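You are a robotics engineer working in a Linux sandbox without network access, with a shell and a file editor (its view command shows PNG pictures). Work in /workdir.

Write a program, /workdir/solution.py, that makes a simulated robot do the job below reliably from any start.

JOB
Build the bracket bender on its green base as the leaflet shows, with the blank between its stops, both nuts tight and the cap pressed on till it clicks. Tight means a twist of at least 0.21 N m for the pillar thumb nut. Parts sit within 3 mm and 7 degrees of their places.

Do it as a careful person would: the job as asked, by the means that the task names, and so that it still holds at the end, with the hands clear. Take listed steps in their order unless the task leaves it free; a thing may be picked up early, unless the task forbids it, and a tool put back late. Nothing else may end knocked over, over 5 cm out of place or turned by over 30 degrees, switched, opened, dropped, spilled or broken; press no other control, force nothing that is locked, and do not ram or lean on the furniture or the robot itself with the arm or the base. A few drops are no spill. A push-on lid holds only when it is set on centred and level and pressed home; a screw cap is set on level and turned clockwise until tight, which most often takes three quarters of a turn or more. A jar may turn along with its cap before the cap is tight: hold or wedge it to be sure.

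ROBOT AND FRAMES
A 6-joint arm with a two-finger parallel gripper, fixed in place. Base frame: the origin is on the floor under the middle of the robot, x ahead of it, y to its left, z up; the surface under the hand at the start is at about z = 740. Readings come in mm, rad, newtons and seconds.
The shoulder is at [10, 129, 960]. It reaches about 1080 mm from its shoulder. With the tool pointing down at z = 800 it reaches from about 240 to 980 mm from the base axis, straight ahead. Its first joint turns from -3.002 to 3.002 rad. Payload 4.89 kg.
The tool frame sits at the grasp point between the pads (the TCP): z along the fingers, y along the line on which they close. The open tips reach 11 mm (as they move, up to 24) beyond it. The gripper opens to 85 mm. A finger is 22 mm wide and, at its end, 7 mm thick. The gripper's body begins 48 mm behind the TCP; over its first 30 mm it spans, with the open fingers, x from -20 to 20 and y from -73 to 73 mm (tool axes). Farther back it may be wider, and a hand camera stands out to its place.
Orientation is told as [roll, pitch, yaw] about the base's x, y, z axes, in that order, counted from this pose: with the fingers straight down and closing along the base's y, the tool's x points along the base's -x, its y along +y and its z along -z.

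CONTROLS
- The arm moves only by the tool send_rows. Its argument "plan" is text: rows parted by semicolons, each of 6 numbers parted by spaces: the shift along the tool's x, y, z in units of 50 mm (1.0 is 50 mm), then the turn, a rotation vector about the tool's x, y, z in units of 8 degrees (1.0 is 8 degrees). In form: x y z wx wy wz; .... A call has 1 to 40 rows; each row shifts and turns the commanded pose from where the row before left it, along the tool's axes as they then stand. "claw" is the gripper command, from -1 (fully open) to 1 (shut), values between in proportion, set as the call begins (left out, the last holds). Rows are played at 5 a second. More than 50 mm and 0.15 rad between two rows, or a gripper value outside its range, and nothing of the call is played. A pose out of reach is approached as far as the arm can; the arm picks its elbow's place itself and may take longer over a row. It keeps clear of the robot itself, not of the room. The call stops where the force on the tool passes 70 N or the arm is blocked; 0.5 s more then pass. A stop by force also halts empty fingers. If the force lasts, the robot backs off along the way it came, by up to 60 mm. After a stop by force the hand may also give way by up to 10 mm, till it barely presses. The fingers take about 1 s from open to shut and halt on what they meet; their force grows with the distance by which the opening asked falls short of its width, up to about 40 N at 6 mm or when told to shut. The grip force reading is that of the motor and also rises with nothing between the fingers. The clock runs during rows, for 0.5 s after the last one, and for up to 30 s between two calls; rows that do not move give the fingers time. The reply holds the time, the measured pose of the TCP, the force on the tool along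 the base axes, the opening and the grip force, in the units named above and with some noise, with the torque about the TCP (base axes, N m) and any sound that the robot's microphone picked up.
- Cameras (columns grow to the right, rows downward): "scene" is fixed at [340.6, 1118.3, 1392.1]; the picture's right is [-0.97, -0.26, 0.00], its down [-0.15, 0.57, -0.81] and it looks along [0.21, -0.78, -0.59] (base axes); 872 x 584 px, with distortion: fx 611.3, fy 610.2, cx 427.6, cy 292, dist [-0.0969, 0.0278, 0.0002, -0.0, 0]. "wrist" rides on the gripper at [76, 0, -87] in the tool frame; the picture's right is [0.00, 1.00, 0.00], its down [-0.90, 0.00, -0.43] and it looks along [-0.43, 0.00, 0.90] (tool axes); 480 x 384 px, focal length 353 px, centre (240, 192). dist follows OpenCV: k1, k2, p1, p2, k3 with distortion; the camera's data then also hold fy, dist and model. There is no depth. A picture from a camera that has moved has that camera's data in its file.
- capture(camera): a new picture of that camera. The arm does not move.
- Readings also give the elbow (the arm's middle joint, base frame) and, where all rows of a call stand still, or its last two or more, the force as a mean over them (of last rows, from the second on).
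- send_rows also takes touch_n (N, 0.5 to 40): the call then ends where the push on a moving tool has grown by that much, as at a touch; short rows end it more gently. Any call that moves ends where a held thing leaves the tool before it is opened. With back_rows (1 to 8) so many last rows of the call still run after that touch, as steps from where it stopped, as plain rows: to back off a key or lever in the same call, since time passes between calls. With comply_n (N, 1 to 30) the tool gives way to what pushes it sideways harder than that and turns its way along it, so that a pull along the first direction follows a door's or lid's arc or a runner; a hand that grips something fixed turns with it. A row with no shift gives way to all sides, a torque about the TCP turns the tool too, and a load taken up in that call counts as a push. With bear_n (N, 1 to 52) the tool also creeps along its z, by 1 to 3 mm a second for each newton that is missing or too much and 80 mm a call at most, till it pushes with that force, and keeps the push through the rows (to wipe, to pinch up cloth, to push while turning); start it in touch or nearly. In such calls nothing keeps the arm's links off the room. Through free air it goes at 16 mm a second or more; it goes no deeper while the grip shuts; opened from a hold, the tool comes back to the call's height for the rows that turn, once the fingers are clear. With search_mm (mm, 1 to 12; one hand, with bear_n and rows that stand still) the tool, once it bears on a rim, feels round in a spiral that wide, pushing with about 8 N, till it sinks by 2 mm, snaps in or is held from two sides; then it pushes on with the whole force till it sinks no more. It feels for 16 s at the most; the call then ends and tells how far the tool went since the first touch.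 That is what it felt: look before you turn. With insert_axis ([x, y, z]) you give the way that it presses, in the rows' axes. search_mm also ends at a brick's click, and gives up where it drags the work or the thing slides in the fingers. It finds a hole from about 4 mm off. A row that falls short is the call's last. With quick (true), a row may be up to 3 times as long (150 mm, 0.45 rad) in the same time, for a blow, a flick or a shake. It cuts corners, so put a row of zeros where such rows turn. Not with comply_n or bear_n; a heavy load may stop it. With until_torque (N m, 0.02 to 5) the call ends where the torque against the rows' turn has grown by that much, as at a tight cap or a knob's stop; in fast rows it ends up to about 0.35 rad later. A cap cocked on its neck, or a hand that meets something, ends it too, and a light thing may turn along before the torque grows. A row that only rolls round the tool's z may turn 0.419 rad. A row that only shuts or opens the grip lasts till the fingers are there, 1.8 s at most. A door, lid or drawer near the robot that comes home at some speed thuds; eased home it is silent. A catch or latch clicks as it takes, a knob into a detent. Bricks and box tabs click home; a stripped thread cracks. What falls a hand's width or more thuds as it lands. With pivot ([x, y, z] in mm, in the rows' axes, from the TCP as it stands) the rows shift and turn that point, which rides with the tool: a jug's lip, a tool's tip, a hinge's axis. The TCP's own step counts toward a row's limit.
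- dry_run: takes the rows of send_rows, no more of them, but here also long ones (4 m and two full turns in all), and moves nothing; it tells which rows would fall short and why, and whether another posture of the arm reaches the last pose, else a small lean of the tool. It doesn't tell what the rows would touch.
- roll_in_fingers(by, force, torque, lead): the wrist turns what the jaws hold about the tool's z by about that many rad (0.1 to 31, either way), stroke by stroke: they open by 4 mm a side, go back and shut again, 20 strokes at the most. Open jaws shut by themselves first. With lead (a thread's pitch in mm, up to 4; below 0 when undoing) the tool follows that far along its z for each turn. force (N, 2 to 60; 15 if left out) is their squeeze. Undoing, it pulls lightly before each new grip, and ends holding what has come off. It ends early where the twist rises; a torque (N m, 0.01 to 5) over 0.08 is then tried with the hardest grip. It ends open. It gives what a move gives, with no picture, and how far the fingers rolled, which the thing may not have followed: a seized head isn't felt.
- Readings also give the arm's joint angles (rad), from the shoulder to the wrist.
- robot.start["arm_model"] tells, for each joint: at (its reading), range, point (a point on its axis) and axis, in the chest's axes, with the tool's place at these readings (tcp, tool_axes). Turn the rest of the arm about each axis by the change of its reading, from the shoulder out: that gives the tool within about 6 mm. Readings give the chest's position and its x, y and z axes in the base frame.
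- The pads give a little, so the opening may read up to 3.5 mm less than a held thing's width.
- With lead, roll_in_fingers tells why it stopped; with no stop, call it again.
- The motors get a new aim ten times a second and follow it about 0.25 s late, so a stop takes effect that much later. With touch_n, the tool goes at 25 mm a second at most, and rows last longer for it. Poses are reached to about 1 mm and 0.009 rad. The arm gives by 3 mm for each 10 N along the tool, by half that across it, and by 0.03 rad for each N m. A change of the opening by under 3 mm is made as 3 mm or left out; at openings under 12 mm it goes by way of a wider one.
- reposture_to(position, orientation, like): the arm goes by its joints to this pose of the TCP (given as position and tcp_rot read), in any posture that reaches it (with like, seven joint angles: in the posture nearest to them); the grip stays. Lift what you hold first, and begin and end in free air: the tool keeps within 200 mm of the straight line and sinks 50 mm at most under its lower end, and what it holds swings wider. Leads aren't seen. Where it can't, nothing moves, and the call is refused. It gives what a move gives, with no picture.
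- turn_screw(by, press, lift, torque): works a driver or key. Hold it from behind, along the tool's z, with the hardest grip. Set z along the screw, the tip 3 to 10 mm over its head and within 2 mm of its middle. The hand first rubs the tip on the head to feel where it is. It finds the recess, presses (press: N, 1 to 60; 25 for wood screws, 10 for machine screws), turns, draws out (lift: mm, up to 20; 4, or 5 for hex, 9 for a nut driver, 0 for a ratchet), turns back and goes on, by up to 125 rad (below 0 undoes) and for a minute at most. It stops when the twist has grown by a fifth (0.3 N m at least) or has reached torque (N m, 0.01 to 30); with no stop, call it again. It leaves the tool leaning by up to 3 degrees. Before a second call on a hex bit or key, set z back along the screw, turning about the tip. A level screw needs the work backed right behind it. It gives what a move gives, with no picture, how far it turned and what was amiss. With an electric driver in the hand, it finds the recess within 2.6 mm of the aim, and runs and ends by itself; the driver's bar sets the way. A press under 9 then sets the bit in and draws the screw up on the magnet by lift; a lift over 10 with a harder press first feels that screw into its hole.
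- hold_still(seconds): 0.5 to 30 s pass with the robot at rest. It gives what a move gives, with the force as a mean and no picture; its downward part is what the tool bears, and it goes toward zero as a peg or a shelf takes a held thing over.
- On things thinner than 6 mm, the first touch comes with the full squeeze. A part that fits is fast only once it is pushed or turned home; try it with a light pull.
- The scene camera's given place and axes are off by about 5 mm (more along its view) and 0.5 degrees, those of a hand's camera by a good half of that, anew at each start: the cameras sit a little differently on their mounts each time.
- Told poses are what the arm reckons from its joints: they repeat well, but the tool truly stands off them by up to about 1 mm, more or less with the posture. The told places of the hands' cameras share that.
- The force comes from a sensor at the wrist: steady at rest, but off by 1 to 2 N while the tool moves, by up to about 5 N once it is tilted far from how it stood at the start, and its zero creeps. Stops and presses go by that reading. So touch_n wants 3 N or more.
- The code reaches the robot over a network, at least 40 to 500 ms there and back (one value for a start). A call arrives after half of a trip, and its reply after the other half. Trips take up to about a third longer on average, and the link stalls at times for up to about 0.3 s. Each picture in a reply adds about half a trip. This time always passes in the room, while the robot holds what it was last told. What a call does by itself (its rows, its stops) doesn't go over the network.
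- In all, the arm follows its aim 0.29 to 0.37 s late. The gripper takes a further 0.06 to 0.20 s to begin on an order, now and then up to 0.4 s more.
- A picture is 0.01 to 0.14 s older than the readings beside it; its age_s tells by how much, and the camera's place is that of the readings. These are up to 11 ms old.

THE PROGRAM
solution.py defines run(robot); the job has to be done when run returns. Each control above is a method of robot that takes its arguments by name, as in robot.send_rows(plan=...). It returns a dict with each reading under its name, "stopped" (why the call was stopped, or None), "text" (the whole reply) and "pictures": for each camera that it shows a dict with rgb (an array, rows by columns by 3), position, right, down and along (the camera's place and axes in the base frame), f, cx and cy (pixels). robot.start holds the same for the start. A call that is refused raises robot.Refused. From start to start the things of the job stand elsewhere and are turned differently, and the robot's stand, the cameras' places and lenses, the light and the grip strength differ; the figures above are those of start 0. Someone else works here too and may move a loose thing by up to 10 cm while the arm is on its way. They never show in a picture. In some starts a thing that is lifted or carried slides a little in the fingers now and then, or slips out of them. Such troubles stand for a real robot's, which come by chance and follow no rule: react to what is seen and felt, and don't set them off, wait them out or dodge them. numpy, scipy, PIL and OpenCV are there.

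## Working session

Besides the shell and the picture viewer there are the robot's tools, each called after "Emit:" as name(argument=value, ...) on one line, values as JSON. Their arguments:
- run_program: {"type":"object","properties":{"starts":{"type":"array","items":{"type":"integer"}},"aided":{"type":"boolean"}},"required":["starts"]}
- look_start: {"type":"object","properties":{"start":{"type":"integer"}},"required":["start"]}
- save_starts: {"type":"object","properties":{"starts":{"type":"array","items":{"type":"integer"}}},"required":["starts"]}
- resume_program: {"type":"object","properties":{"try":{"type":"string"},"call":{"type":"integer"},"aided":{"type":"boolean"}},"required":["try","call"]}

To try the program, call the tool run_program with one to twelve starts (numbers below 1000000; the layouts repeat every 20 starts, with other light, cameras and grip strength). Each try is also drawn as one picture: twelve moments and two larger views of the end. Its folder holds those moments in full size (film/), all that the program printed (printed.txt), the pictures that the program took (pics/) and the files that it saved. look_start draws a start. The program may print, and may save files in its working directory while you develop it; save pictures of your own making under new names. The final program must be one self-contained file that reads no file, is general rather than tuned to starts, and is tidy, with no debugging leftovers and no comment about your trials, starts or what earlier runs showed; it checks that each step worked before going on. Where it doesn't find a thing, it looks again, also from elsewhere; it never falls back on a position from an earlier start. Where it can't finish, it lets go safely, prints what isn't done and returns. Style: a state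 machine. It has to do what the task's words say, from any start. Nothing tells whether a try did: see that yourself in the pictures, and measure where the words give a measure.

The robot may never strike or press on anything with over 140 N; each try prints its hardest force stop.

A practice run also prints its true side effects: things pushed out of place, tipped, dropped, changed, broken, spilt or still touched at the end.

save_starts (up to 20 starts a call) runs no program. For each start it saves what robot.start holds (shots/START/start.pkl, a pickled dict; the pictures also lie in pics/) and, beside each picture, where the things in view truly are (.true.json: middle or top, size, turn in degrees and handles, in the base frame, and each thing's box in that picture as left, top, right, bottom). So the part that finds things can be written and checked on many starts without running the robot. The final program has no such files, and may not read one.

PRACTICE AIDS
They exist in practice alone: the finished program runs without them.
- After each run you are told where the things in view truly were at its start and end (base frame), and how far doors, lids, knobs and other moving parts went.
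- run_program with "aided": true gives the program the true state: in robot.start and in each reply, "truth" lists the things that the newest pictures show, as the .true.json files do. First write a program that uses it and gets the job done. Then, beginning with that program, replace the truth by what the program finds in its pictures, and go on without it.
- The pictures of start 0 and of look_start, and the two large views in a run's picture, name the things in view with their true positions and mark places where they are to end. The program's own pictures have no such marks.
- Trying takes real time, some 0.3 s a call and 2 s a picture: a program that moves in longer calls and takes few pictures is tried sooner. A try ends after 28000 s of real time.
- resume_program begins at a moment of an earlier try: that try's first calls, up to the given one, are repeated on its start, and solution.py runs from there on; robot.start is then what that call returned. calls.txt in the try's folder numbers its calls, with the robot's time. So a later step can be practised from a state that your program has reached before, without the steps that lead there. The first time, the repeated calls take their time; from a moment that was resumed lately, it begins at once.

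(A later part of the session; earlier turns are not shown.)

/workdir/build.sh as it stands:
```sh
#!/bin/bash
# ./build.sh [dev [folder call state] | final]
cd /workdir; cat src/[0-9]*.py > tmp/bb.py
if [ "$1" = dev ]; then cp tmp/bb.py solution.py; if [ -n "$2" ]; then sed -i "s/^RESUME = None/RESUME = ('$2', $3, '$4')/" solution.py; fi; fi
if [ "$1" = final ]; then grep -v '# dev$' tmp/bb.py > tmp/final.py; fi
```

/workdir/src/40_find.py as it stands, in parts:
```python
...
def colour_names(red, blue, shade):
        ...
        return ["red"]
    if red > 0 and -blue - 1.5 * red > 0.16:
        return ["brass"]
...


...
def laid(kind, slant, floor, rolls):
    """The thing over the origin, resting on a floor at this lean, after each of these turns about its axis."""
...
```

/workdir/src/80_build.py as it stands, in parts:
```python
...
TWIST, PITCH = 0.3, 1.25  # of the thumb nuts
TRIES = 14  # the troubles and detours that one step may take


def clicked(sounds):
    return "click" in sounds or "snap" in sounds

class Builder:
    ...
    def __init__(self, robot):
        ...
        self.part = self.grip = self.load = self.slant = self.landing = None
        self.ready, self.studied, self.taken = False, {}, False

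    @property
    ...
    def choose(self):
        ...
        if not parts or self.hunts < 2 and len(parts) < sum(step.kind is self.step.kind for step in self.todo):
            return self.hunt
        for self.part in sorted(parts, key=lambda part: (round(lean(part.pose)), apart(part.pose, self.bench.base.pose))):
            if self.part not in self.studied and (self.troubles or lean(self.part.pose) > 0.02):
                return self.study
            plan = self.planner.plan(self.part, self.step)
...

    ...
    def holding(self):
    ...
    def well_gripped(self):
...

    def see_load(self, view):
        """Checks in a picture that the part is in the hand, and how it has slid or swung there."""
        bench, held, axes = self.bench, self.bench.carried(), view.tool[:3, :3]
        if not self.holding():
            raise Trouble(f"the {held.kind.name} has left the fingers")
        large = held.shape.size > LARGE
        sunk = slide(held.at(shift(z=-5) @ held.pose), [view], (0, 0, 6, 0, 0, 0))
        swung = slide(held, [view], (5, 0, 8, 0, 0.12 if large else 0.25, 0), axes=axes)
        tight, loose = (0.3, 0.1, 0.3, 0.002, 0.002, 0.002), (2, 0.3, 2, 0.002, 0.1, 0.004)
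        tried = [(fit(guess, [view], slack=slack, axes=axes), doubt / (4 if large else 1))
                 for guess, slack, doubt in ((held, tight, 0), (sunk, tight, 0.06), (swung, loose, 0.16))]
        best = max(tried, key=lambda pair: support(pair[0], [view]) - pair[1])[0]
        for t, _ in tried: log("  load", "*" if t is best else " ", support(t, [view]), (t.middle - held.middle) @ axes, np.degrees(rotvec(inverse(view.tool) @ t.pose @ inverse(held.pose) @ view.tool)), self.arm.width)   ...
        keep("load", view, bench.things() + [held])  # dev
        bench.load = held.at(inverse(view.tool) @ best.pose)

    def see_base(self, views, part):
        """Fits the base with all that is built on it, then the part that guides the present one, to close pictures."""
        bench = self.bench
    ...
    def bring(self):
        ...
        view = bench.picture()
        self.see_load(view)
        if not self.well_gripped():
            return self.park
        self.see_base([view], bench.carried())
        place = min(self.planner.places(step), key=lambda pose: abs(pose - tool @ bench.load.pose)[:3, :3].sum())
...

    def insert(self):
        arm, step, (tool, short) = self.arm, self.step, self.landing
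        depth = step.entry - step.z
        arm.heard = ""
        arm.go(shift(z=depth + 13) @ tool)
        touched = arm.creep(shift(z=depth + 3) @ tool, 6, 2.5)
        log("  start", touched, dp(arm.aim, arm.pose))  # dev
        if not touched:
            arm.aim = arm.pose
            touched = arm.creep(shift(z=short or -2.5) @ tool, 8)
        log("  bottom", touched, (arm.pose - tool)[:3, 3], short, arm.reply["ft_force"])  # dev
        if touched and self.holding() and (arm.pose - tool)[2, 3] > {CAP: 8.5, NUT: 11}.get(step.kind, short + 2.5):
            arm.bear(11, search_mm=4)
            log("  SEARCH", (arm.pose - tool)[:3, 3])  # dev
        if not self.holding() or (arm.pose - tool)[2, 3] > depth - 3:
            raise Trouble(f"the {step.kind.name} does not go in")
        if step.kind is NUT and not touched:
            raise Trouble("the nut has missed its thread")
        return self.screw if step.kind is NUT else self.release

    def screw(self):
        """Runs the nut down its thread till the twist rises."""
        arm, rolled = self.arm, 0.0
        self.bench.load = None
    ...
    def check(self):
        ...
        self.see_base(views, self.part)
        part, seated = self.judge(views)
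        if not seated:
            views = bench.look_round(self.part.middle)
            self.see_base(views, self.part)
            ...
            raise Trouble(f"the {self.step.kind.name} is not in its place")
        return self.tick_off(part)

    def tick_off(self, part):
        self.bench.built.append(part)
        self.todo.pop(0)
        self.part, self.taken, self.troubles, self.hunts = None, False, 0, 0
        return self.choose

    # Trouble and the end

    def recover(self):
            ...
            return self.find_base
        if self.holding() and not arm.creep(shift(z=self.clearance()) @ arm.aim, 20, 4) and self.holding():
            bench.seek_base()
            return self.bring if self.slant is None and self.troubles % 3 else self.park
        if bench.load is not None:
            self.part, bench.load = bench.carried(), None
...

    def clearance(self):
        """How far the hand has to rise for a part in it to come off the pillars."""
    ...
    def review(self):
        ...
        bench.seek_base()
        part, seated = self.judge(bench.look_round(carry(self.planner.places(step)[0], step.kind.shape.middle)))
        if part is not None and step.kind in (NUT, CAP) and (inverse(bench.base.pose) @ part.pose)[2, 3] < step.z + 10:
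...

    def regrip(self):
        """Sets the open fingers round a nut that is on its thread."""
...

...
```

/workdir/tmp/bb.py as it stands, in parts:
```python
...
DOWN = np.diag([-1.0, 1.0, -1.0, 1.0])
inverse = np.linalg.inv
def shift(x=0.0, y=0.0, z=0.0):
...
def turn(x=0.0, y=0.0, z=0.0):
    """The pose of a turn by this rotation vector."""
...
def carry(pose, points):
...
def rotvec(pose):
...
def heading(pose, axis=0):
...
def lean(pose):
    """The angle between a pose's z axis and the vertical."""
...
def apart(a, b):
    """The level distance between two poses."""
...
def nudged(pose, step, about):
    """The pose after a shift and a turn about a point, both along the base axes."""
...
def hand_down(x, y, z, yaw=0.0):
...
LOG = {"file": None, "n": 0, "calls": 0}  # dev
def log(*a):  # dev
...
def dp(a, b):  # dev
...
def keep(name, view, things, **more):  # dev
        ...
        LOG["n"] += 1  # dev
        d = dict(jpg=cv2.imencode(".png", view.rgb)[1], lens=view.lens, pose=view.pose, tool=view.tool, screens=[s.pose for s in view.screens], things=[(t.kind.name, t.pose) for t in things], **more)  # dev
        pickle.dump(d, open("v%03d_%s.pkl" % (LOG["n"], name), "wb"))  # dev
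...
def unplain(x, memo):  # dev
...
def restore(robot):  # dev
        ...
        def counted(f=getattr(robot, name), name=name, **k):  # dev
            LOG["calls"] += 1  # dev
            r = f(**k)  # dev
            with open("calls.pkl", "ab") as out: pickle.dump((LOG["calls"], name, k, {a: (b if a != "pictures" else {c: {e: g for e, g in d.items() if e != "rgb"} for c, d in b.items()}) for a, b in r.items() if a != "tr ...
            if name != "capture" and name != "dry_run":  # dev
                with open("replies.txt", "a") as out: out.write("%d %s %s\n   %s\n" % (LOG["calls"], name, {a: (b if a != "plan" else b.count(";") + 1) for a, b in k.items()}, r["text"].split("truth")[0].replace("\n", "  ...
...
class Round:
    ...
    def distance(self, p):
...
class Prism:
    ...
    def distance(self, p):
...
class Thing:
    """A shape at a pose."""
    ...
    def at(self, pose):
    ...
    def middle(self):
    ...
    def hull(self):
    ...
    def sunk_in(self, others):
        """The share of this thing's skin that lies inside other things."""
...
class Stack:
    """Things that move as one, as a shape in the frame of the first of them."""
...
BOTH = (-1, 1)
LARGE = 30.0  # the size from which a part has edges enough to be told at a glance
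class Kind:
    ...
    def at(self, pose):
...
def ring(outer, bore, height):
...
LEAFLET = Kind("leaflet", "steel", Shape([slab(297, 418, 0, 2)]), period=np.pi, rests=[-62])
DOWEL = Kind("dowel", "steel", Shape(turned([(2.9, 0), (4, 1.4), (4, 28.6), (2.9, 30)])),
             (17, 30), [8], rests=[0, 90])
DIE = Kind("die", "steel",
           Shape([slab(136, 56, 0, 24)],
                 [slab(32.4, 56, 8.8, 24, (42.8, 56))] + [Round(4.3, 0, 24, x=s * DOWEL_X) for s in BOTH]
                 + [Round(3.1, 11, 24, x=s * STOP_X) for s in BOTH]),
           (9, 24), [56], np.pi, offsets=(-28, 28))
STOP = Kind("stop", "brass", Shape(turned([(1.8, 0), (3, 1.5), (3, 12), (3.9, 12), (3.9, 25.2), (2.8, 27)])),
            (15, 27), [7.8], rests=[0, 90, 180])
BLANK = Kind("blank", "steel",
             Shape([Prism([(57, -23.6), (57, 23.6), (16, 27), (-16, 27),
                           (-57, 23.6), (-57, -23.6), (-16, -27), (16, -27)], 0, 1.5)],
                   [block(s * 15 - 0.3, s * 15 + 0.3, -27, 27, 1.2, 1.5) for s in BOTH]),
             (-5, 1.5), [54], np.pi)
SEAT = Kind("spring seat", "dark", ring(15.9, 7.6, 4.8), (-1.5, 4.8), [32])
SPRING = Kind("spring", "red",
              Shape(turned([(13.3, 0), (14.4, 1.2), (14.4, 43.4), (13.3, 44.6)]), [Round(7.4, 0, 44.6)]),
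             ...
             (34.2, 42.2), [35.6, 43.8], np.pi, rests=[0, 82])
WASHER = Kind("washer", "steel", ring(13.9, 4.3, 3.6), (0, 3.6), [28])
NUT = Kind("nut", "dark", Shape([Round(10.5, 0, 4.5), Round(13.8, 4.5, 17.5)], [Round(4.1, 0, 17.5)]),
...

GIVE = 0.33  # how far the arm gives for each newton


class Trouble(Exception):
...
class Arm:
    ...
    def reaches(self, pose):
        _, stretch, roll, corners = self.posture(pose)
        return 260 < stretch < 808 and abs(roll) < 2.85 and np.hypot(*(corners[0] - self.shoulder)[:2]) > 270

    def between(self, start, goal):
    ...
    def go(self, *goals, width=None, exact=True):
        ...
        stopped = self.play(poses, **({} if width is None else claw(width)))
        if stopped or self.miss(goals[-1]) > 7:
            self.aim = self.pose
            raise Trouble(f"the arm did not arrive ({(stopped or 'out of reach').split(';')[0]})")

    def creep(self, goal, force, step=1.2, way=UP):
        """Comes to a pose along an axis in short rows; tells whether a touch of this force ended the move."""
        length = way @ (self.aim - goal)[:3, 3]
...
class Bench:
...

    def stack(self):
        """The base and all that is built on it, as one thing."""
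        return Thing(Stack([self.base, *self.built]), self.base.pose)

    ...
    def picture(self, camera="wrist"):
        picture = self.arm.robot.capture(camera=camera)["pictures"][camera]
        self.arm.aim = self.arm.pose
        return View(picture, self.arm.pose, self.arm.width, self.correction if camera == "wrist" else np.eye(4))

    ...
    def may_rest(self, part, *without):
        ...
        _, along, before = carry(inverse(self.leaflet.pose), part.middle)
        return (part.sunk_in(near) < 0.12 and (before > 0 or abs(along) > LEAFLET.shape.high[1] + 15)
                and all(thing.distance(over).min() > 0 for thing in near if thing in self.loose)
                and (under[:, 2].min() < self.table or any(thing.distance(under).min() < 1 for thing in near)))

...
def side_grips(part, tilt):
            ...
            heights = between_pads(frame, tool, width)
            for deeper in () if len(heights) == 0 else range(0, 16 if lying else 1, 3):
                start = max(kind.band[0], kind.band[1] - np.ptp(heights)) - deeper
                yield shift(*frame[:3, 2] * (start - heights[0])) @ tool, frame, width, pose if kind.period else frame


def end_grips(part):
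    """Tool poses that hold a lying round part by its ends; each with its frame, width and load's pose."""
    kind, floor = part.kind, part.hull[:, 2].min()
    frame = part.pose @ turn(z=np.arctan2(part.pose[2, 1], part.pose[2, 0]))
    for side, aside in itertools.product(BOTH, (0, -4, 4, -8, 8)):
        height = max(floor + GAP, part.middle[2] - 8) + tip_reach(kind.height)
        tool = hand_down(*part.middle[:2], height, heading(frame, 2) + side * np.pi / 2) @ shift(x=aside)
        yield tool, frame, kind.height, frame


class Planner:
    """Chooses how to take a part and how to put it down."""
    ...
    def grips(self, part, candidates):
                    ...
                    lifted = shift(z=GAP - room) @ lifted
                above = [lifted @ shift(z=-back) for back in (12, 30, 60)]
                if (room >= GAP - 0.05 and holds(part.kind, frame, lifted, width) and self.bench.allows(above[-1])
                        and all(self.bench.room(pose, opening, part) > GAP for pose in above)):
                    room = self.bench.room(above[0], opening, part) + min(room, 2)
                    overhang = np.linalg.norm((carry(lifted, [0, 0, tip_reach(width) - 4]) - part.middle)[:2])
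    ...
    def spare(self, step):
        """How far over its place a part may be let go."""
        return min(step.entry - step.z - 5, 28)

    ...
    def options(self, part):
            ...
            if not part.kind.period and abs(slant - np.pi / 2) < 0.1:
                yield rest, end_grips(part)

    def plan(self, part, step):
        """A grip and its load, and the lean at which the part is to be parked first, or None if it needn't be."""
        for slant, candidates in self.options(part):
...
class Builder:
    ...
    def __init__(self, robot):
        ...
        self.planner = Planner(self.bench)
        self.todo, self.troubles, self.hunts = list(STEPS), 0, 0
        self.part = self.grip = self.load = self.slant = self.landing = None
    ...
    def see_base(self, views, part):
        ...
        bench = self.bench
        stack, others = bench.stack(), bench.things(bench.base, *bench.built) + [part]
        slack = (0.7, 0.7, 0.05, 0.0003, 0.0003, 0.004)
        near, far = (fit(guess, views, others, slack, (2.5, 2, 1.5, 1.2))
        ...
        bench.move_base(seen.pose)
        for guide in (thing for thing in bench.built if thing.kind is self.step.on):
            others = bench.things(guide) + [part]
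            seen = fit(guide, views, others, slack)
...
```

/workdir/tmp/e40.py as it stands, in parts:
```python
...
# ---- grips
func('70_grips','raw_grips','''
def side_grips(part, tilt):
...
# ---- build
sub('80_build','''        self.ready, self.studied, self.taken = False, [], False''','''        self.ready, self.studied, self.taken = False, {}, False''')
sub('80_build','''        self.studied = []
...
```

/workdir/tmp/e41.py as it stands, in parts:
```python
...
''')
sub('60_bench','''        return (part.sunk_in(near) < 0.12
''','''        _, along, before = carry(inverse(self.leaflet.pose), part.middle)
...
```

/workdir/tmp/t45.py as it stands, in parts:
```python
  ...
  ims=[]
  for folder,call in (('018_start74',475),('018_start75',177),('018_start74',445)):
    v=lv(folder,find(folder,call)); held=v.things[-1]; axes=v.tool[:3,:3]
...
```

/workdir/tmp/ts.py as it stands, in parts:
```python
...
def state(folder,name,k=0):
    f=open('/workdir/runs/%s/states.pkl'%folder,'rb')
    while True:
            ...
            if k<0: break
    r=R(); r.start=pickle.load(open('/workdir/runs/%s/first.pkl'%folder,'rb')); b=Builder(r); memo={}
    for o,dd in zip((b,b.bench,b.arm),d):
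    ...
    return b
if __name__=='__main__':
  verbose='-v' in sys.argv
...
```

View /workdir/tmp/a.png

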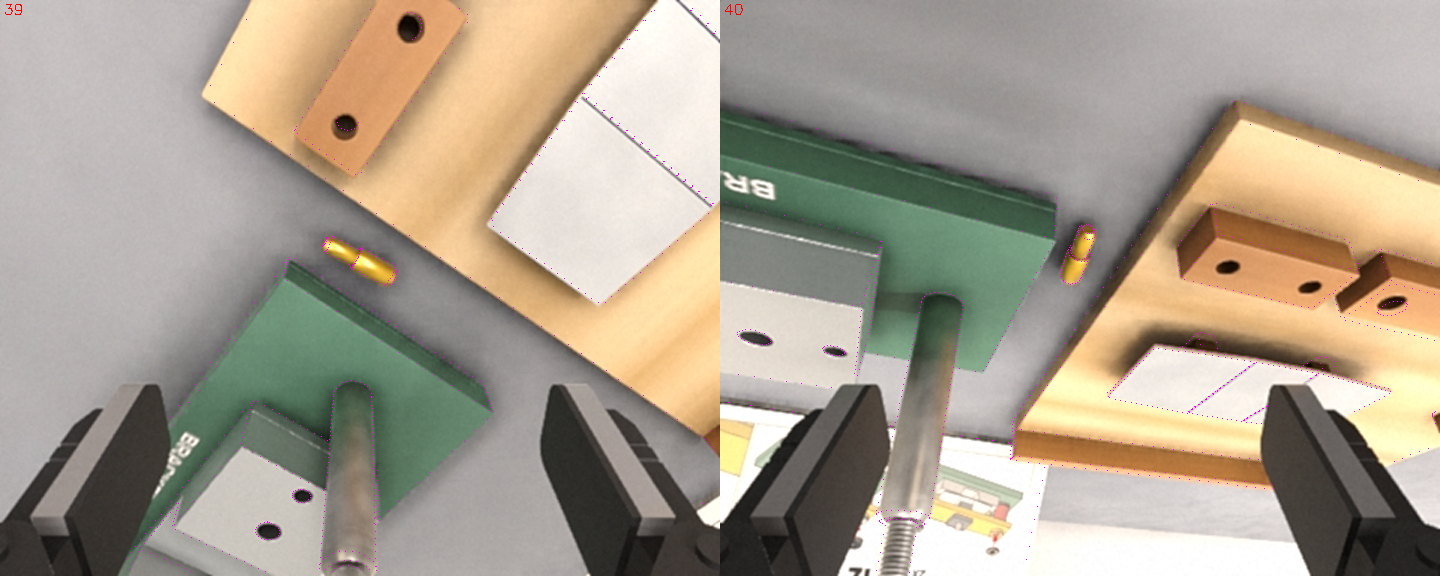

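```bash
cd /workdir; sed -i 's/    if red > 0 and -blue - 1.5 \* red > 0.16:/    if red > -0.03 and -blue - 1.5 * abs(red) > 0.16:/' src/30_view.py src/40_find.py; ./build.sh; cd tmp; cat > t56.py <<'E'
# planner coverage for dropped parts: t56.py n kind...
from ts import *
bb.log=lambda *a:None
def st(folder,kind):
    f=open('/workdir/runs/%s/states.pkl'%folder,'rb'); out=None
    while True:
        try: n,s,d=pickle.load(f)
        except EOFError: break
        if s=='bring' and STEPS[d[0]['todo'][1][0][1]].kind is kind: out=d
    r=R(); r.start=pickle.load(open('/workdir/runs/%s/first.pkl'%folder,'rb')); b=Builder(r); memo={}
    for o,dd in zip((b,b.bench,b.arm),out):
        for a,v in dd.items(): setattr(o,a,unplain(v,memo))
    b.arm.can=lambda *a:True; b.bench.load=None
    return b
def samples(kind,n,seed=0):
    rng=np.random.default_rng(seed); B=[st(f,kind) for f in ('018_start71','018_start75','018_start79','018_start66')]; out=[]
    while len(out)<n:
        b=B[len(out)%4]; be=b.bench; a=b.part.middle; z=carry(b.planner.places(b.step)[0],[0,0,0])
        p=a+(z-a)*rng.uniform(0,1)+rng.normal(0,30,3)
        slant=rng.choice(kind.rests) if kind not in (DOWEL,STOP,SPRING) else np.pi/2
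        for floor in sorted(be.floors(p,30)):
            t=next(laid(kind,slant,floor,[rng.integers(2)*np.pi*0])); t=t.at(shift(*p[:2])@turn(z=rng.uniform(0,6.28))@t.pose)
            near=[o for o in be.things() if o.near(t.middle,t.shape.size+5)]
            gap=min([o.distance(t.hull).min() for o in near]+[9])
            below=np.append(t.middle[:2],floor-2)
            if gap>-0.6 and be.may_rest(t) and (below[2]<be.table or any(o.distance(below)<0 for o in near)): out.append((b,t)); break
    return out
if __name__=='__main__':
  for name in sys.argv[2:]:
    kind=KN[name.replace('_',' ')]; t0=time.time(); res=collections.Counter(); bad=[]
    for b,t in samples(kind,int(sys.argv[1])):
        b.bench.loose.append(t); p=b.planner.plan(t,b.step); b.bench.loose.remove(t)
        res['none' if p is None else 'direct' if p[2] is None else 'up' if p[2]==0 else 'lay']+=1
        if p is None: bad.append('(%d %d %d L%d)'%(*carry(inverse(b.bench.base.pose),t.middle),np.degrees(lean(t.pose))))
    print(name,dict(res),'%.0fs'%(time.time()-t0),' '.join(bad),flush=True)
E
(timeout 560 python t56.py 40 dowel stop spring_seat washer cap > c1.txt &  timeout 560 python t56.py 40 spring bush nut punch > c2.txt; wait); cat c1.txt c2.txt
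```

```text
dowel {'up': 29, 'lay': 6, 'none': 5} 30s (80 -214 -5 L90) (13 -144 -5 L90) (79 -225 -5 L90) (-94 378 -13 L90) (125 81 -5 L90)
stop {'lay': 14, 'none': 3, 'up': 23} 21s (101 -3 3 L90) (82 -16 3 L90) (48 133 -14 L90)
spring_seat {'direct': 38, 'up': 2} 54s 
washer {'direct': 38, 'none': 2} 38s (71 -72 -16 L0) (30 -9 25 L0)
cap {'direct': 10, 'lay': 19, 'none': 4, 'up': 7} 63s (-61 -6 71 L180) (-67 -20 34 L0) (-23 61 -7 L180) (-39 -25 34 L180)
spring {'up': 40} 52s 
bush {'direct': 18, 'up': 12, 'none': 9, 'lay': 1} 53s (-108 -204 0 L180) (23 -124 0 L180) (23 -88 0 L180) (-51 98 -8 L180) (-139 -68 -8 L179) (55 26 33 L180) (44 14 33 L0) (-99 149 0 L180) (-58 -70 -8 L180)
nut {'direct': 10, 'lay': 14, 'none': 9, 'up': 7} 41s (-6 -171 0 L179) (-276 -195 0 L180) (-166 -116 0 L180) (61 -4 69 L180) (-191 315 0 L180) (-207 -138 0 L180) (9 -107 0 L180) (-115 193 0 L180) (-122 -160 0 L180)
punch {'direct': 18, 'up': 19, 'lay': 2, 'none': 1} 10s (-41 -80 11 L82)
```

```bash
cd /workdir/tmp; python - <<'E'
from ed import *
func('70_grips','end_grips','''
def end_grips(part):
    """Tool poses that hold a lying round part by its ends; each with its frame, width and load's pose."""
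    kind, floor = part.kind, part.hull[:, 2].min()
    frame = part.pose @ turn(z=np.arctan2(part.pose[2, 1], part.pose[2, 0]))
    for side, aside, swing in itertools.product(BOTH, (0, -4, 4, -8, 8), (0, -0.2, 0.2, -0.4, 0.4)):
        tips = hand_down(*part.middle, heading(frame, 2) + side * np.pi / 2) @ turn(y=swing) @ shift(x=aside)
        height = max(floor + GAP + 11 * abs(np.sin(swing)), part.middle[2] - 8)
        yield shift(z=height - tips[2, 3]) @ tips @ shift(z=-tip_reach(kind.height)), frame, kind.height, frame
''')
sub('70_grips','''                yield rest, end_grips(part)
''','''                yield rest, end_grips(part)
        if slant > 3:
            yield np.pi, side_grips(part, np.pi)
''')
E
cd ..; ./build.sh; cd tmp; (timeout 560 python t56.py 40 dowel stop cap > c1.txt &  timeout 560 python t56.py 40 bush nut punch > c2.txt; wait); cat c1.txt c2.txt
```

```text
dowel {'up': 29, 'lay': 6, 'none': 5} 29s (80 -214 -5 L90) (13 -144 -5 L90) (79 -225 -5 L90) (-94 378 -13 L90) (125 81 -5 L90)
stop {'lay': 14, 'none': 3, 'up': 23} 20s (101 -3 3 L90) (82 -16 3 L90) (48 133 -14 L90)
cap {'direct': 10, 'lay': 20, 'none': 3, 'up': 7} 62s (-61 -6 71 L180) (-67 -20 34 L0) (-39 -25 34 L180)
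bush {'direct': 18, 'up': 12, 'none': 8, 'lay': 2} 54s (-108 -204 0 L180) (23 -124 0 L180) (23 -88 0 L180) (-139 -68 -8 L179) (55 26 33 L180) (44 14 33 L0) (-99 149 0 L180) (-58 -70 -8 L180)
nut {'direct': 10, 'lay': 14, 'none': 9, 'up': 7} 41s (-6 -171 0 L179) (-276 -195 0 L180) (-166 -116 0 L180) (61 -4 69 L180) (-191 315 0 L180) (-207 -138 0 L180) (9 -107 0 L180) (-115 193 0 L180) (-122 -160 0 L180)
punch {'direct': 18, 'up': 19, 'lay': 2, 'none': 1} 9s (-41 -80 11 L82)
```

```bash
cd /workdir/tmp; python - <<'E'
from ed import *
sub('70_grips','''            for deeper in () if len(heights) == 0 else range(0, 16 if lying else 1, 3):
                start = max(kind.band[0], kind.band[1] - np.ptp(heights)) - deeper
''','''            for deeper in () if len(heights) == 0 else range(0, 16 if lying else 1, 3):
                start = (min if abs(tilt) > 2.2 else max)(kind.band[0], kind.band[1] - np.ptp(heights)) - deeper
''')
E
cd ..; ./build.sh; cd tmp; cat > t57.py <<'E'
from t56 import *
def top(b,t,size=330,R=70):
    k=size/2/R; im=np.full((size,size,3),255,np.uint8); c=t.middle
    X,Y=np.meshgrid(np.arange(size)/k-R+c[0],np.arange(size)/k-R+c[1]); H=np.zeros((size,size))
    for o in b.bench.things()+[t]:
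        if o.near(c,R*1.5):
            for z in np.arange(2,115,4):
                m=o.distance(np.stack([X[::2,::2],Y[::2,::2],0*X[::2,::2]+b.bench.table+z],-1))<(1 if o.kind is BLANK else 0)*2
                m=cv2.resize(np.uint8(m),(size,size),interpolation=0)>0
                if o is t: im[m]=(0,0,255)
                else:
                    m&=H<z; H[m]=z; im[m]=(255-2*z,240-4*min(z,50),255-8*min(z,30))
    return im
ims=[]
for name in sys.argv[2:]:
    kind=KN[name.replace('_',' ')]
    for i,(b,t) in enumerate(samples(kind,int(sys.argv[1]))):
        b.bench.loose.append(t); p=b.planner.plan(t,b.step); b.bench.loose.remove(t)
        if p is None:
            im=top(b,t); cv2.putText(im,'%s %d L%d z%d'%(name,i,np.degrees(lean(t.pose)),t.hull[:,2].min()-b.bench.table),(3,14),0,.5,(0,0,0),1); ims.append(im)
print(len(ims)); mont(ims,'/workdir/tmp/a.png',4)
E
timeout 560 python t57.py 40 dowel stop nut bush
```

```text
13
```

View /workdir/tmp/a.png

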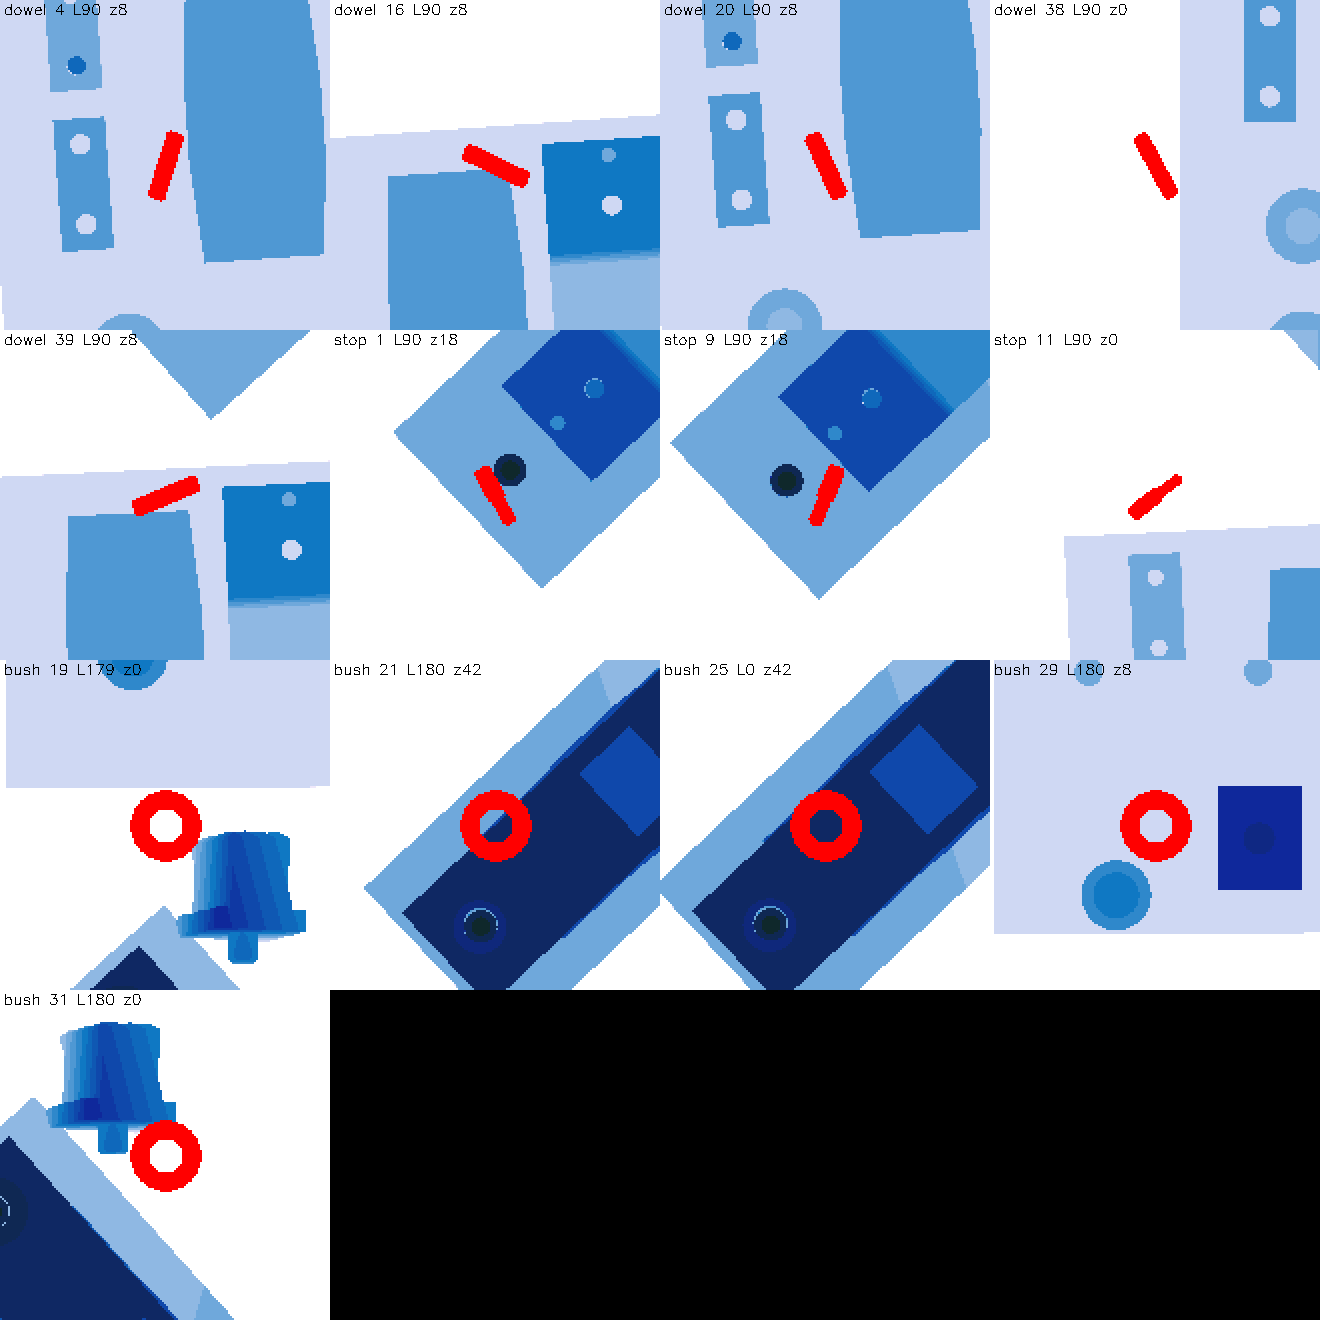

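```bash
cd /workdir/tmp; python - <<'E'
from ed import *
sub('70_grips','range(0, 16 if lying else 1, 3):','range(-6, 16, 3) if lying else [0]:')
sub('70_grips','''class Planner:''','''def skewed(part, yaw):
    """A lying part as the closing fingers may turn it, about its middle or one of its ends."""
    for share, side in itertools.product((0.5, 0.15, 0.85), BOTH):
        pivot = carry(part.pose, [0, 0, share * part.kind.height])
        yield part.at(nudged(part.pose, np.r_[0, 0, 0, 0, 0, side * yaw], pivot))


class Planner:''')
sub('70_grips','''                yield rest, end_grips(part)
''','''                yield rest, end_grips(part)
                yield rest, itertools.chain(*map(end_grips, skewed(part, 0.3)))
                for yaw in (0.3, 0.6):
                    yield rest, itertools.chain(*(side_grips(askew, side * rest)
                                                  for askew in skewed(part, yaw) for side in BOTH))
''')
sub('70_grips','''                if (room >= GAP - 0.05 and holds(part.kind, frame, lifted, width) and self.bench.allows(above[-1])
''','''                if (room >= GAP - 0.05 and holds(part.kind, frame, lifted, width) and self.bench.allows(above[-1])
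                        and part.distance(carry(lifted, hand_points(round(opening))[0])).min() > 1.2
''')
E
cd ..; ./build.sh; cd tmp; (timeout 560 python t56.py 60 dowel spring > c1.txt &  timeout 560 python t56.py 60 stop punch > c2.txt; wait); cat c1.txt c2.txt
```

```text
dowel {'up': 40, 'lay': 18, 'none': 2} 75s (13 -144 -5 L90) (125 81 -5 L90)
spring {'up': 59, 'lay': 1} 90s 
stop {'lay': 27, 'up': 31, 'none': 2} 55s (82 -16 3 L90) (81 -11 3 L90)
punch {'direct': 28, 'up': 27, 'lay': 4, 'none': 1} 14s (-41 -80 11 L82)
```

```bash
cd /workdir; grep -h "TROUBLE" runs/01[5-8]*/log.txt | sed -E 's/row [0-9]+/row N/' | sort | uniq -c | sort -rn | head -30; grep -H "seek base" runs/01[5-8]*/log.txt | awk '{gsub(/[(]/,"",$5); if ($5*$5+$6*$6>9) print}' | cut -c1-120 | head; grep -H "  aim " runs/01[5-8]*/log.txt | awk '{n=NF; s=$(n-7); if (s<0.3) print}' | cut -c6-130 | head -20
```

```text
     45 TROUBLE the fingers did not shut on the spring
     22 TROUBLE the arm did not arrive (out of reach)
     20 TROUBLE there is no room to grip the stop
     11 TROUBLE the arm did not arrive (stopped in row N: the held thing left the tool)
     10 TROUBLE the fingers met something beside the spring
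      9 TROUBLE there is no room to grip the dowel
      9 TROUBLE the bush is not in its place
      8 TROUBLE there is no free table
      6 TROUBLE there is no place to look from
      3 TROUBLE the fingers did not shut on the stop
      2 TROUBLE there is no room to grip the nut
      2 TROUBLE the washer is not where it was
      2 TROUBLE the washer is not in its place
      2 TROUBLE the stop has slid too far in the fingers
      2 TROUBLE the nut is not in its place
      1 TROUBLE the washer does not go in
      1 TROUBLE the stop does not go in
      1 TROUBLE the plate is not in its place
      1 TROUBLE the fingers met something beside the dowel
      1 TROUBLE the fingers met something beside the die
      1 TROUBLE the fingers did not shut on the blank
      1 TROUBLE the dowel does not come up
      1 TROUBLE the die is not in its place
      1 TROUBLE the blank is not where it was
      1 TROUBLE the blank is not in its place
018_start62/log.txt:  aim washer (411.6 362.5 742.1) L0.0 Y4.3 0.28 (1.09 -0.10 0.00 | -0.0 -0.0 0.0)
```

```bash
cd /workdir; grep -H -B6 -A3 "blank is not where it was" runs/01[5-8]*/log.txt | cut -c6-170 | head -14; cd tmp; cat > t58.py <<'E'
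from ts import *
for f in sorted(glob.glob('../runs/01[78]_start*')):
    st=int(f.split('start')[1]); T=truth(st); out=[]
    try: b=state(os.path.basename(f),'choose').bench
    except Exception as e: continue
    for n,p in T:
        d=min([np.linalg.norm(t.middle-p) for t in b.loose if t.kind.name==n]+[999])
        if d>5: out.append((n,round(d)))
    tb=eval(re.search(r'bender base (\[[^\]]*\])',open('survey.txt').read().split('== %d '%(st%20))[1])[1])
    print(os.path.basename(f),out,round(np.linalg.norm(b.base.middle[:2]-tb[:2])),end='; ')
E
python t58.py
```

```text
018_start76/log.txt-STUDY t=1180 cpu=87 call=534 blank 0
018_start76/log.txt-   rival blank (154.1 221.4 739.9) L0.0 Y91.7 0.24
018_start76/log.txt-  polish blank (154.1 221.4 739.9) L0.0 Y91.7 0.24 -> blank (154.2 221.6 739.0) L3.9 Y91.7 0.26
018_start76/log.txt-  study blank (154.1 221.4 739.9) L0.0 Y91.7 0.24
018_start76/log.txt-  [v155 study]
018_start76/log.txt-  [v156 study]
018_start76/log.txt:TROUBLE the blank is not where it was
018_start76/log.txt-RECOVER t=1194 cpu=87 call=540 blank 0
018_start76/log.txt-CHOOSE t=1196 cpu=87 call=541 blank 0
018_start76/log.txt-HUNT t=1196 cpu=87 call=541 blank 0
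017_start60 [] 2; 017_start61 [] 0; 017_start64 [] 1; 017_start66 [] 1; 017_start67 [] 1; 017_start68 [] 1; 017_start69 [] 2; 017_start71 [] 1; 017_start72 [] 2; 017_start74 [('dowel', 203)] 1; 017_start76 [] 1; 017_start79 [] 1; 018_start60 [] 2; 018_start61 [] 0; 018_start62 [] 1; 018_start64 [] 1; 018_start66 [] 1; 018_start67 [] 1; 018_start71 [] 1; 018_start72 [] 2; 018_start74 [('dowel', 203)] 1; 018_start75 [] 1; 018_start76 [] 1; 018_start79 [] 1; 
```

```bash
cd /workdir/tmp; python - <<'E'
from ed import *
# kit
sub('20_kit','ring(15.9, 7.6, 4.8), (-1.5, 4.8)','ring(15.9, 7.6, 4.8), (-4.5, 4.8)')
sub('20_kit','ring(13.9, 4.3, 3.6), (0, 3.6)','ring(13.9, 4.3, 3.6), (-4, 3.6)')
sub('70_grips','return min(step.entry - step.z - 5, 28)','return min(step.entry - step.z - 5, 34)')
# arm
sub('50_arm','''GIVE = 0.33  # how far the arm gives for each newton
''','''GIVE = 0.33  # how far the arm gives for each newton
BODY = 290.0  # the radius round the shoulder that the hand keeps out of
''')
sub('50_arm','''        return 260 < stretch < 808 and abs(roll) < 2.85 and np.hypot(*(corners[0] - self.shoulder)[:2]) > 270
''','''        return 260 < stretch < 808 and abs(roll) < 2.85 and self.clears_body(corners[0], pose[:3, 3])

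    def clears_body(self, *points):
        return all(np.hypot(*(point - self.shoulder)[:2]) > BODY for point in points)
''')
sub('50_arm','''        if stopped or self.miss(goals[-1]) > 7:
            self.aim = self.pose
            raise''','''        if stopped or self.miss(goals[-1]) > 7:
            self.aim = self.pose
            if not stopped or "blocked" in stopped:
                passed = poses[:np.argmin([self.miss(pose) for pose in poses])]
                self.play(self.route(passed[:-4:-1] or [self.aim]))
            raise''')
sub('60_bench','''        return (part.sunk_in(near) < 0.12 and (before > 0 or abs(along) > LEAFLET.shape.high[1] + 15)
''','''        return (self.arm.clears_body(part.middle) and (before > 0 or abs(along) > LEAFLET.shape.high[1] + 15)
                and part.sunk_in(near) < 0.12
''')
# grips: side margin for a leaning hand
sub('70_grips','''                above = [lifted @ shift(z=-back) for back in (12, 30, 60)]
''','''                above = [lifted @ shift(z=-back) for back in (12, 30, 60)]
                margin = GAP if lean(tool @ DOWN) < 0.25 else 2.2
''')
sub('70_grips','''all(self.bench.room(pose, opening, part) > GAP for pose in above)):''','''all(self.bench.room(pose, opening, part) > margin for pose in [shift(z=2) @ lifted, *above])):''')
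# builder
sub('80_build','''TRIES = 14  # the troubles and detours that one step may take
''','''TRIES = 14  # the troubles and detours that one step may take
DISTURBS = {DIE: DOWEL, BLANK: STOP, SEAT: BLANK, SPRING: BLANK, BUSH: PLATE}  # what a mishap with a part may move
PLAY = {PLATE: 1.9, BLANK: 2.5}  # how far the parts that nothing centres may lie off their places
STAND = {NUT: 11, CAP: 8.5}  # how high over their places these come to rest by themselves
''')
sub('80_build','''        self.ready, self.studied, self.taken = False, {}, False
''','''        self.ready, self.studied, self.taken, self.suspect = False, {}, False, None
''')
sub('80_build','''            return self.hunt
        for self.part''','''            return self.hunt
        if self.suspect and not any(self.bench.base.near(part.middle, 5) for part in self.bench.loose):
            return self.audit
        for self.part''')
func('80_build','see_load','''
    def see_load(self, view):
        """Checks in a picture that the part is in the hand, and how it has sunk or swung there; returns the swing."""
        bench, held, axes = self.bench, self.bench.carried(), view.tool[:3, :3]
        if not self.holding():
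            raise Trouble(f"the {held.kind.name} has left the fingers")
        large, lower = held.shape.size > LARGE, held.at(shift(z=-5) @ held.pose)
        sunk = slide(lower, [view], (0, 0, 6, 0, 0, 0))
        swung = slide(lower, [view], (0, 0, 6, 0, 0.15 if large else 0.35, 0), axes=axes)
        tried = [(fit(guess, [view], slack=(x, 0.1, z, 0.002, swing, 0.002), reaches=(2, 1.5, 1.2), axes=axes), doubt)
                 for guess, x, z, swing, doubt in ((held, 0.3, 0.02, 0.002, 0), (sunk, 0.05, 2, 0.002, 0.08),
                                                   (swung, 0.05, 2, 0.1, 0.16))]
        best = max(tried, key=lambda pair: support(pair[0], [view]) - pair[1] / (4 if large else 1))[0]
        for t, _ in tried: log("  load", "*" if t is best else " ", support(t, [view]), (t.middle - held.middle) @ axes, np.degrees(rotvec(inverse(view.tool) @ t.pose @ inverse(held.pose) @ view.tool)), self.arm.width)  # dev
        keep("load", view, bench.things() + [held])  # dev
        bench.load = held.at(inverse(view.tool) @ best.pose)
        return np.linalg.norm(rotvec(best.pose @ inverse(held.pose)))
''')
sub('80_build','''        self.see_load(view)
        if not self.well_gripped():
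            return self.park
''','''        if self.see_load(view) > 0.08 or not self.well_gripped():
            return self.park
''')
func('80_build','insert','''
    def insert(self):
        """Lowers the part into its place, and feels for the way where it sticks."""
        arm, kind, (tool, short) = self.arm, self.step.kind, self.landing
        depth, rest = self.step.entry - self.step.z, STAND.get(kind, short + 2.5)
        arm.heard = ""
        arm.go(shift(z=depth + 13) @ tool)
        touched = arm.creep(shift(z=depth + 3) @ tool, 6, 2.5)
        log("  start", touched, dp(arm.aim, arm.pose))  # dev
        if not touched:
            arm.aim = arm.pose
            touched = arm.creep(shift(z=short or -2.5) @ tool, 8)
        log("  bottom", touched, (arm.pose - tool)[:3, 3], short, arm.reply["ft_force"])  # dev
        if touched and self.holding() and (arm.pose - tool)[2, 3] > (depth - 3 if kind in PLAY else rest):
            arm.bear(11, search_mm=4)
            log("  SEARCH", (arm.pose - tool)[:3, 3])  # dev
        highest = depth - 3 if kind in (SEAT, SPRING, WASHER) else min(depth - 3, rest + 3.5)
        if not self.holding() or (arm.pose - tool)[2, 3] > highest:
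            raise Trouble(f"the {kind.name} does not go in")
        if kind is NUT and not touched:
            raise Trouble("the nut has missed its thread")
        return self.screw if kind is NUT else self.release
''')
func('80_build','judge','''
    def judge(self, step, views):
        """A step's part as the pictures show it, in its place or stuck near it, and whether it is in its place."""
        others, kind = self.bench.things(), step.kind
        place = kind.at(self.planner.places(step)[0])
        play = 1.0 if kind in PLAY else 0.3

        def fitted(guess, rise, tilt):
            guess = fit(guess, views, others, slack=(play, play, rise, tilt, tilt, 0.02))
            return verdict(guess, views, others), guess

        low, level = fitted(place, 0.3, 0.002)
        if kind in PLAY:
            score, slid = fitted(slide(place, views, (5, 5, 0, 0, 0, 0.05), others), 0.3, 0.002)
            low, level = (score, slid) if score > low + 0.08 else (low, level)
        above = slide(place.at(shift(z=22) @ place.pose), views, (0, 0, 22, 0, 0, 0), others)
        high, raised = max((fitted(guess, 3, 0.05) for guess in (level, above)), key=lambda pair: pair[0])
        off = np.linalg.norm((level.hull - place.hull)[:, :2], axis=1).max()
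        log("  check", kind.name, low, dp(place.pose, level.pose), "off", off, "raised", high, dp(place.pose, raised.pose), (raised.hull - place.hull)[:, 2].max())  # dev
        [keep("check", v, others + [level]) for v in views]  # dev
        if high > max(0.4, low + 0.06) and (raised.hull - place.hull)[:, 2].max() > 3.8:
            return raised, False
        if low < 0.35:
            return None, False
        return level.at(shift(z=(place.middle - level.middle)[2]) @ level.pose), off < PLAY.get(kind, np.inf)
''')
sub('80_build','''        part, seated = self.judge(views)
        if not seated:
            views''','''        part, seated = self.judge(self.step, views)
        if not seated:
            views''')
sub('80_build','''            part, seated = self.judge(views)
''','''            part, seated = self.judge(self.step, views)
''')
sub('80_build','self.judge(bench.look_round(carry(self.planner.places(step)[0], step.kind.shape.middle)))','self.judge(step, bench.look_round(step.kind.at(self.planner.places(step)[0]).middle))')
func('80_build','tick_off','''
    def tick_off(self, part):
        self.bench.built.insert(STEPS.index(self.todo.pop(0)), part)
        self.part, self.taken, self.troubles, self.hunts = None, False, 0, 0
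        self.suspect = BLANK if self.suspect is BLANK else None
        return self.choose
''')
sub('80_build','''        if self.holding() and not arm.creep(shift(z=self.clearance()) @ arm.aim, 20, 4) and self.holding():
            bench.seek_base()
            return self.bring if self.slant is None and self.troubles % 3 else self.park
''','''        if self.taken:
            self.suspect = DISTURBS.get(self.step.kind)
        if self.holding() and not arm.creep(shift(z=self.clearance()) @ arm.aim, 20, 4) and self.holding():
            bench.seek_base()
            return self.bring if self.slant is None and self.troubles % 2 and self.step.kind is not DIE else self.park
''')
sub('80_build','''    def regrip(self):''','''    def audit(self):
        """Looks whether the parts that a mishap may have moved are in their places; else their steps are done again."""
        bench, kind, self.suspect = self.bench, self.suspect, None
        for step, part in list(zip((step for step in STEPS if step not in self.todo), bench.built)):
            if step.kind is kind:
                views, number = bench.look_round(part.middle), bench.built.index(part)
                self.see_base(views, part.at(shift(z=-500) @ part.pose))
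                bench.built.remove(part)
                seen, seated = self.judge(step, views)
                if seated:
                    bench.built.insert(number, seen)
                else:
                    print(f"audit: the {kind.name} is no longer in its place")
                    self.todo = sorted([step, *self.todo], key=STEPS.index)
                    bench.loose += [seen] if seen else []
        return self.choose

    def regrip(self):''')
E
grep -n "self.see_base\|def see_base" -A0 ../src/80_build.py
```

```text
230:    def see_base(self, views, part):
--
288:        self.see_base([view], bench.carried())
--
399:        self.see_base(views, self.part)
--
403:            self.see_base(views, self.part)
--
465:                self.see_base(views, part.at(shift(z=-500) @ part.pose))
```

```bash
cd /workdir/tmp; python - <<'E'
from ed import *
sub('80_build','''                self.see_base(views, part.at(shift(z=-500) @ part.pose))
                bench.built.remove(part)
                seen, seated = self.judge(step, views)
                if seated:
                    bench.built.insert(number, seen)
                else:
                    print(f"audit: the {kind.name} is no longer in its place")
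''','''                self.see_base(views, part)
                bench.built.remove(part)
                seen, seated = self.judge(step, views)
                if seated:
                    bench.built.insert(number, seen)
                else:
                    print(f"audit: the {kind.name} is no longer in its place")
                    self.redone += 1
''')
sub('80_build','''        stack, others = bench.stack(), bench.things(bench.base, *bench.built) + [part]
''','''        stack, others = bench.stack(part), bench.things(bench.base, *bench.built) + [part]
''')
sub('60_bench','''    def stack(self):
        """The base and all that is built on it, as one thing."""
        return Thing(Stack([self.base, *self.built]), self.base.pose)''','''    def stack(self, *without):
        """The base and all that is built on it, as one thing."""
        return Thing(Stack([self.base, *(part for part in self.built if part not in without)]), self.base.pose)''')
sub('80_build','if thing.kind is self.step.on):\n            others','if thing.kind is self.step.on and thing is not part):\n            others')
sub('80_build','self.todo, self.troubles, self.hunts = list(STEPS), 0, 0','self.todo, self.troubles, self.hunts, self.redone = list(STEPS), 0, 0, 0')
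sub('80_build','''        if self.taken:
            self.suspect''','''        if self.taken and self.redone < 4:
            self.suspect''')
# dev: keep truth with pictures
sub('60_bench','''        picture = self.arm.robot.capture(camera=camera)["pictures"][camera]
''','''        picture = self.arm.robot.capture(camera=camera)["pictures"][camera]
''')
sub('05_dev','''            r = f(**k)  # dev
''','''            r = f(**k)  # dev
            if name == "capture": LOG["truth"] = r.get("truth")  # dev
''')
sub('05_dev','things=[(t.kind.name, t.pose) for t in things], **more)','things=[(t.kind.name, t.pose) for t in things], truth=LOG.get("truth"), **more)')
E
cd ..; ./build.sh dev; python tmp/lint.py; cd tmp; cat > t59.py <<'E'
# replay judge on saved check views
from t56 import *
from t52 import views
for kind in KN:
  if kind in ('base','leaflet') or 'board' in kind: continue
  out=[]
  for f,v in views(kind,'check','018'):
    b=Builder.__new__(Builder); be=b.bench=Bench(None); b.planner=Planner(be); others=v.things[:-1]
    be.base=others[0]; be.leaflet=others[1]; be.boards=others[2:4]; be.built=[t for t in others[4:] if be.base.near(t.middle,5)]; be.loose=[t for t in others[4:] if t not in be.built]
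    st=min([s for s in STEPS if s.kind.name==kind],key=lambda s:apart(b.planner.places(s)[0],v.things[-1].pose))
    p,ok=b.judge(st,[v])
    if not ok: out.append('%s:%s'%(f[-2:],'none' if p is None else '%.0f/%.0f'%(apart(p.pose,b.planner.places(st)[0]),(p.pose-b.planner.places(st)[0])[2,3])))
    else: out.append('.')
  print(kind,' '.join(out).replace('. ','.'))
E
python t59.py
```

```text
dowel .60:none 60:none ..61:none 61:none ...64:none 64:none ..................
die ..........76:none 76:none 76:none 76:none 76:none 76:0/8 76:1/2 ..
stop ..........67:none 67:none ..........76:none 76:none 76:1/17 .79:none ..
blank .........76:5/4 76:4/4 76:1/2 76:5/4 76:1/4 .
spring seat ....................
spring ....................
plate 60:2/-0 60:1/0 .....72:6/0 72:6/-0 72:6/-0 72:6/-0 72:6/-0 ..74:1/0 ....
bush 60:none 60:0/15 60:1/12 60:1/13 60:none 60:1/14 60:1/13 60:1/12 60:1/12 60:0/11 60:1/13 60:0/13 60:none 60:1/12 60:1/11 60:1/13 60:0/13 60:1/11 60:1/13 60:1/10 60:1/14 60:1/13 60:1/12 60:1/13 60:none 60:1/13 60:none 60:1/12 60:1/15 60:0/10 60:1/15 60:1/13 60:1/12 60:1/12 60:0/10 60:0/15 60:1/13 60:1/12 60:1/12 60:1/10 60:1/11 60:1/11 60:1/10 60:1/13 60:0/10 .60:none 60:none 60:0/7 60:none 60:1/8 ................
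punch .........
washer .60:0/9 60:0/8 60:1/8 60:1/7 60:1/5 ................
nut ................
cap ........
```

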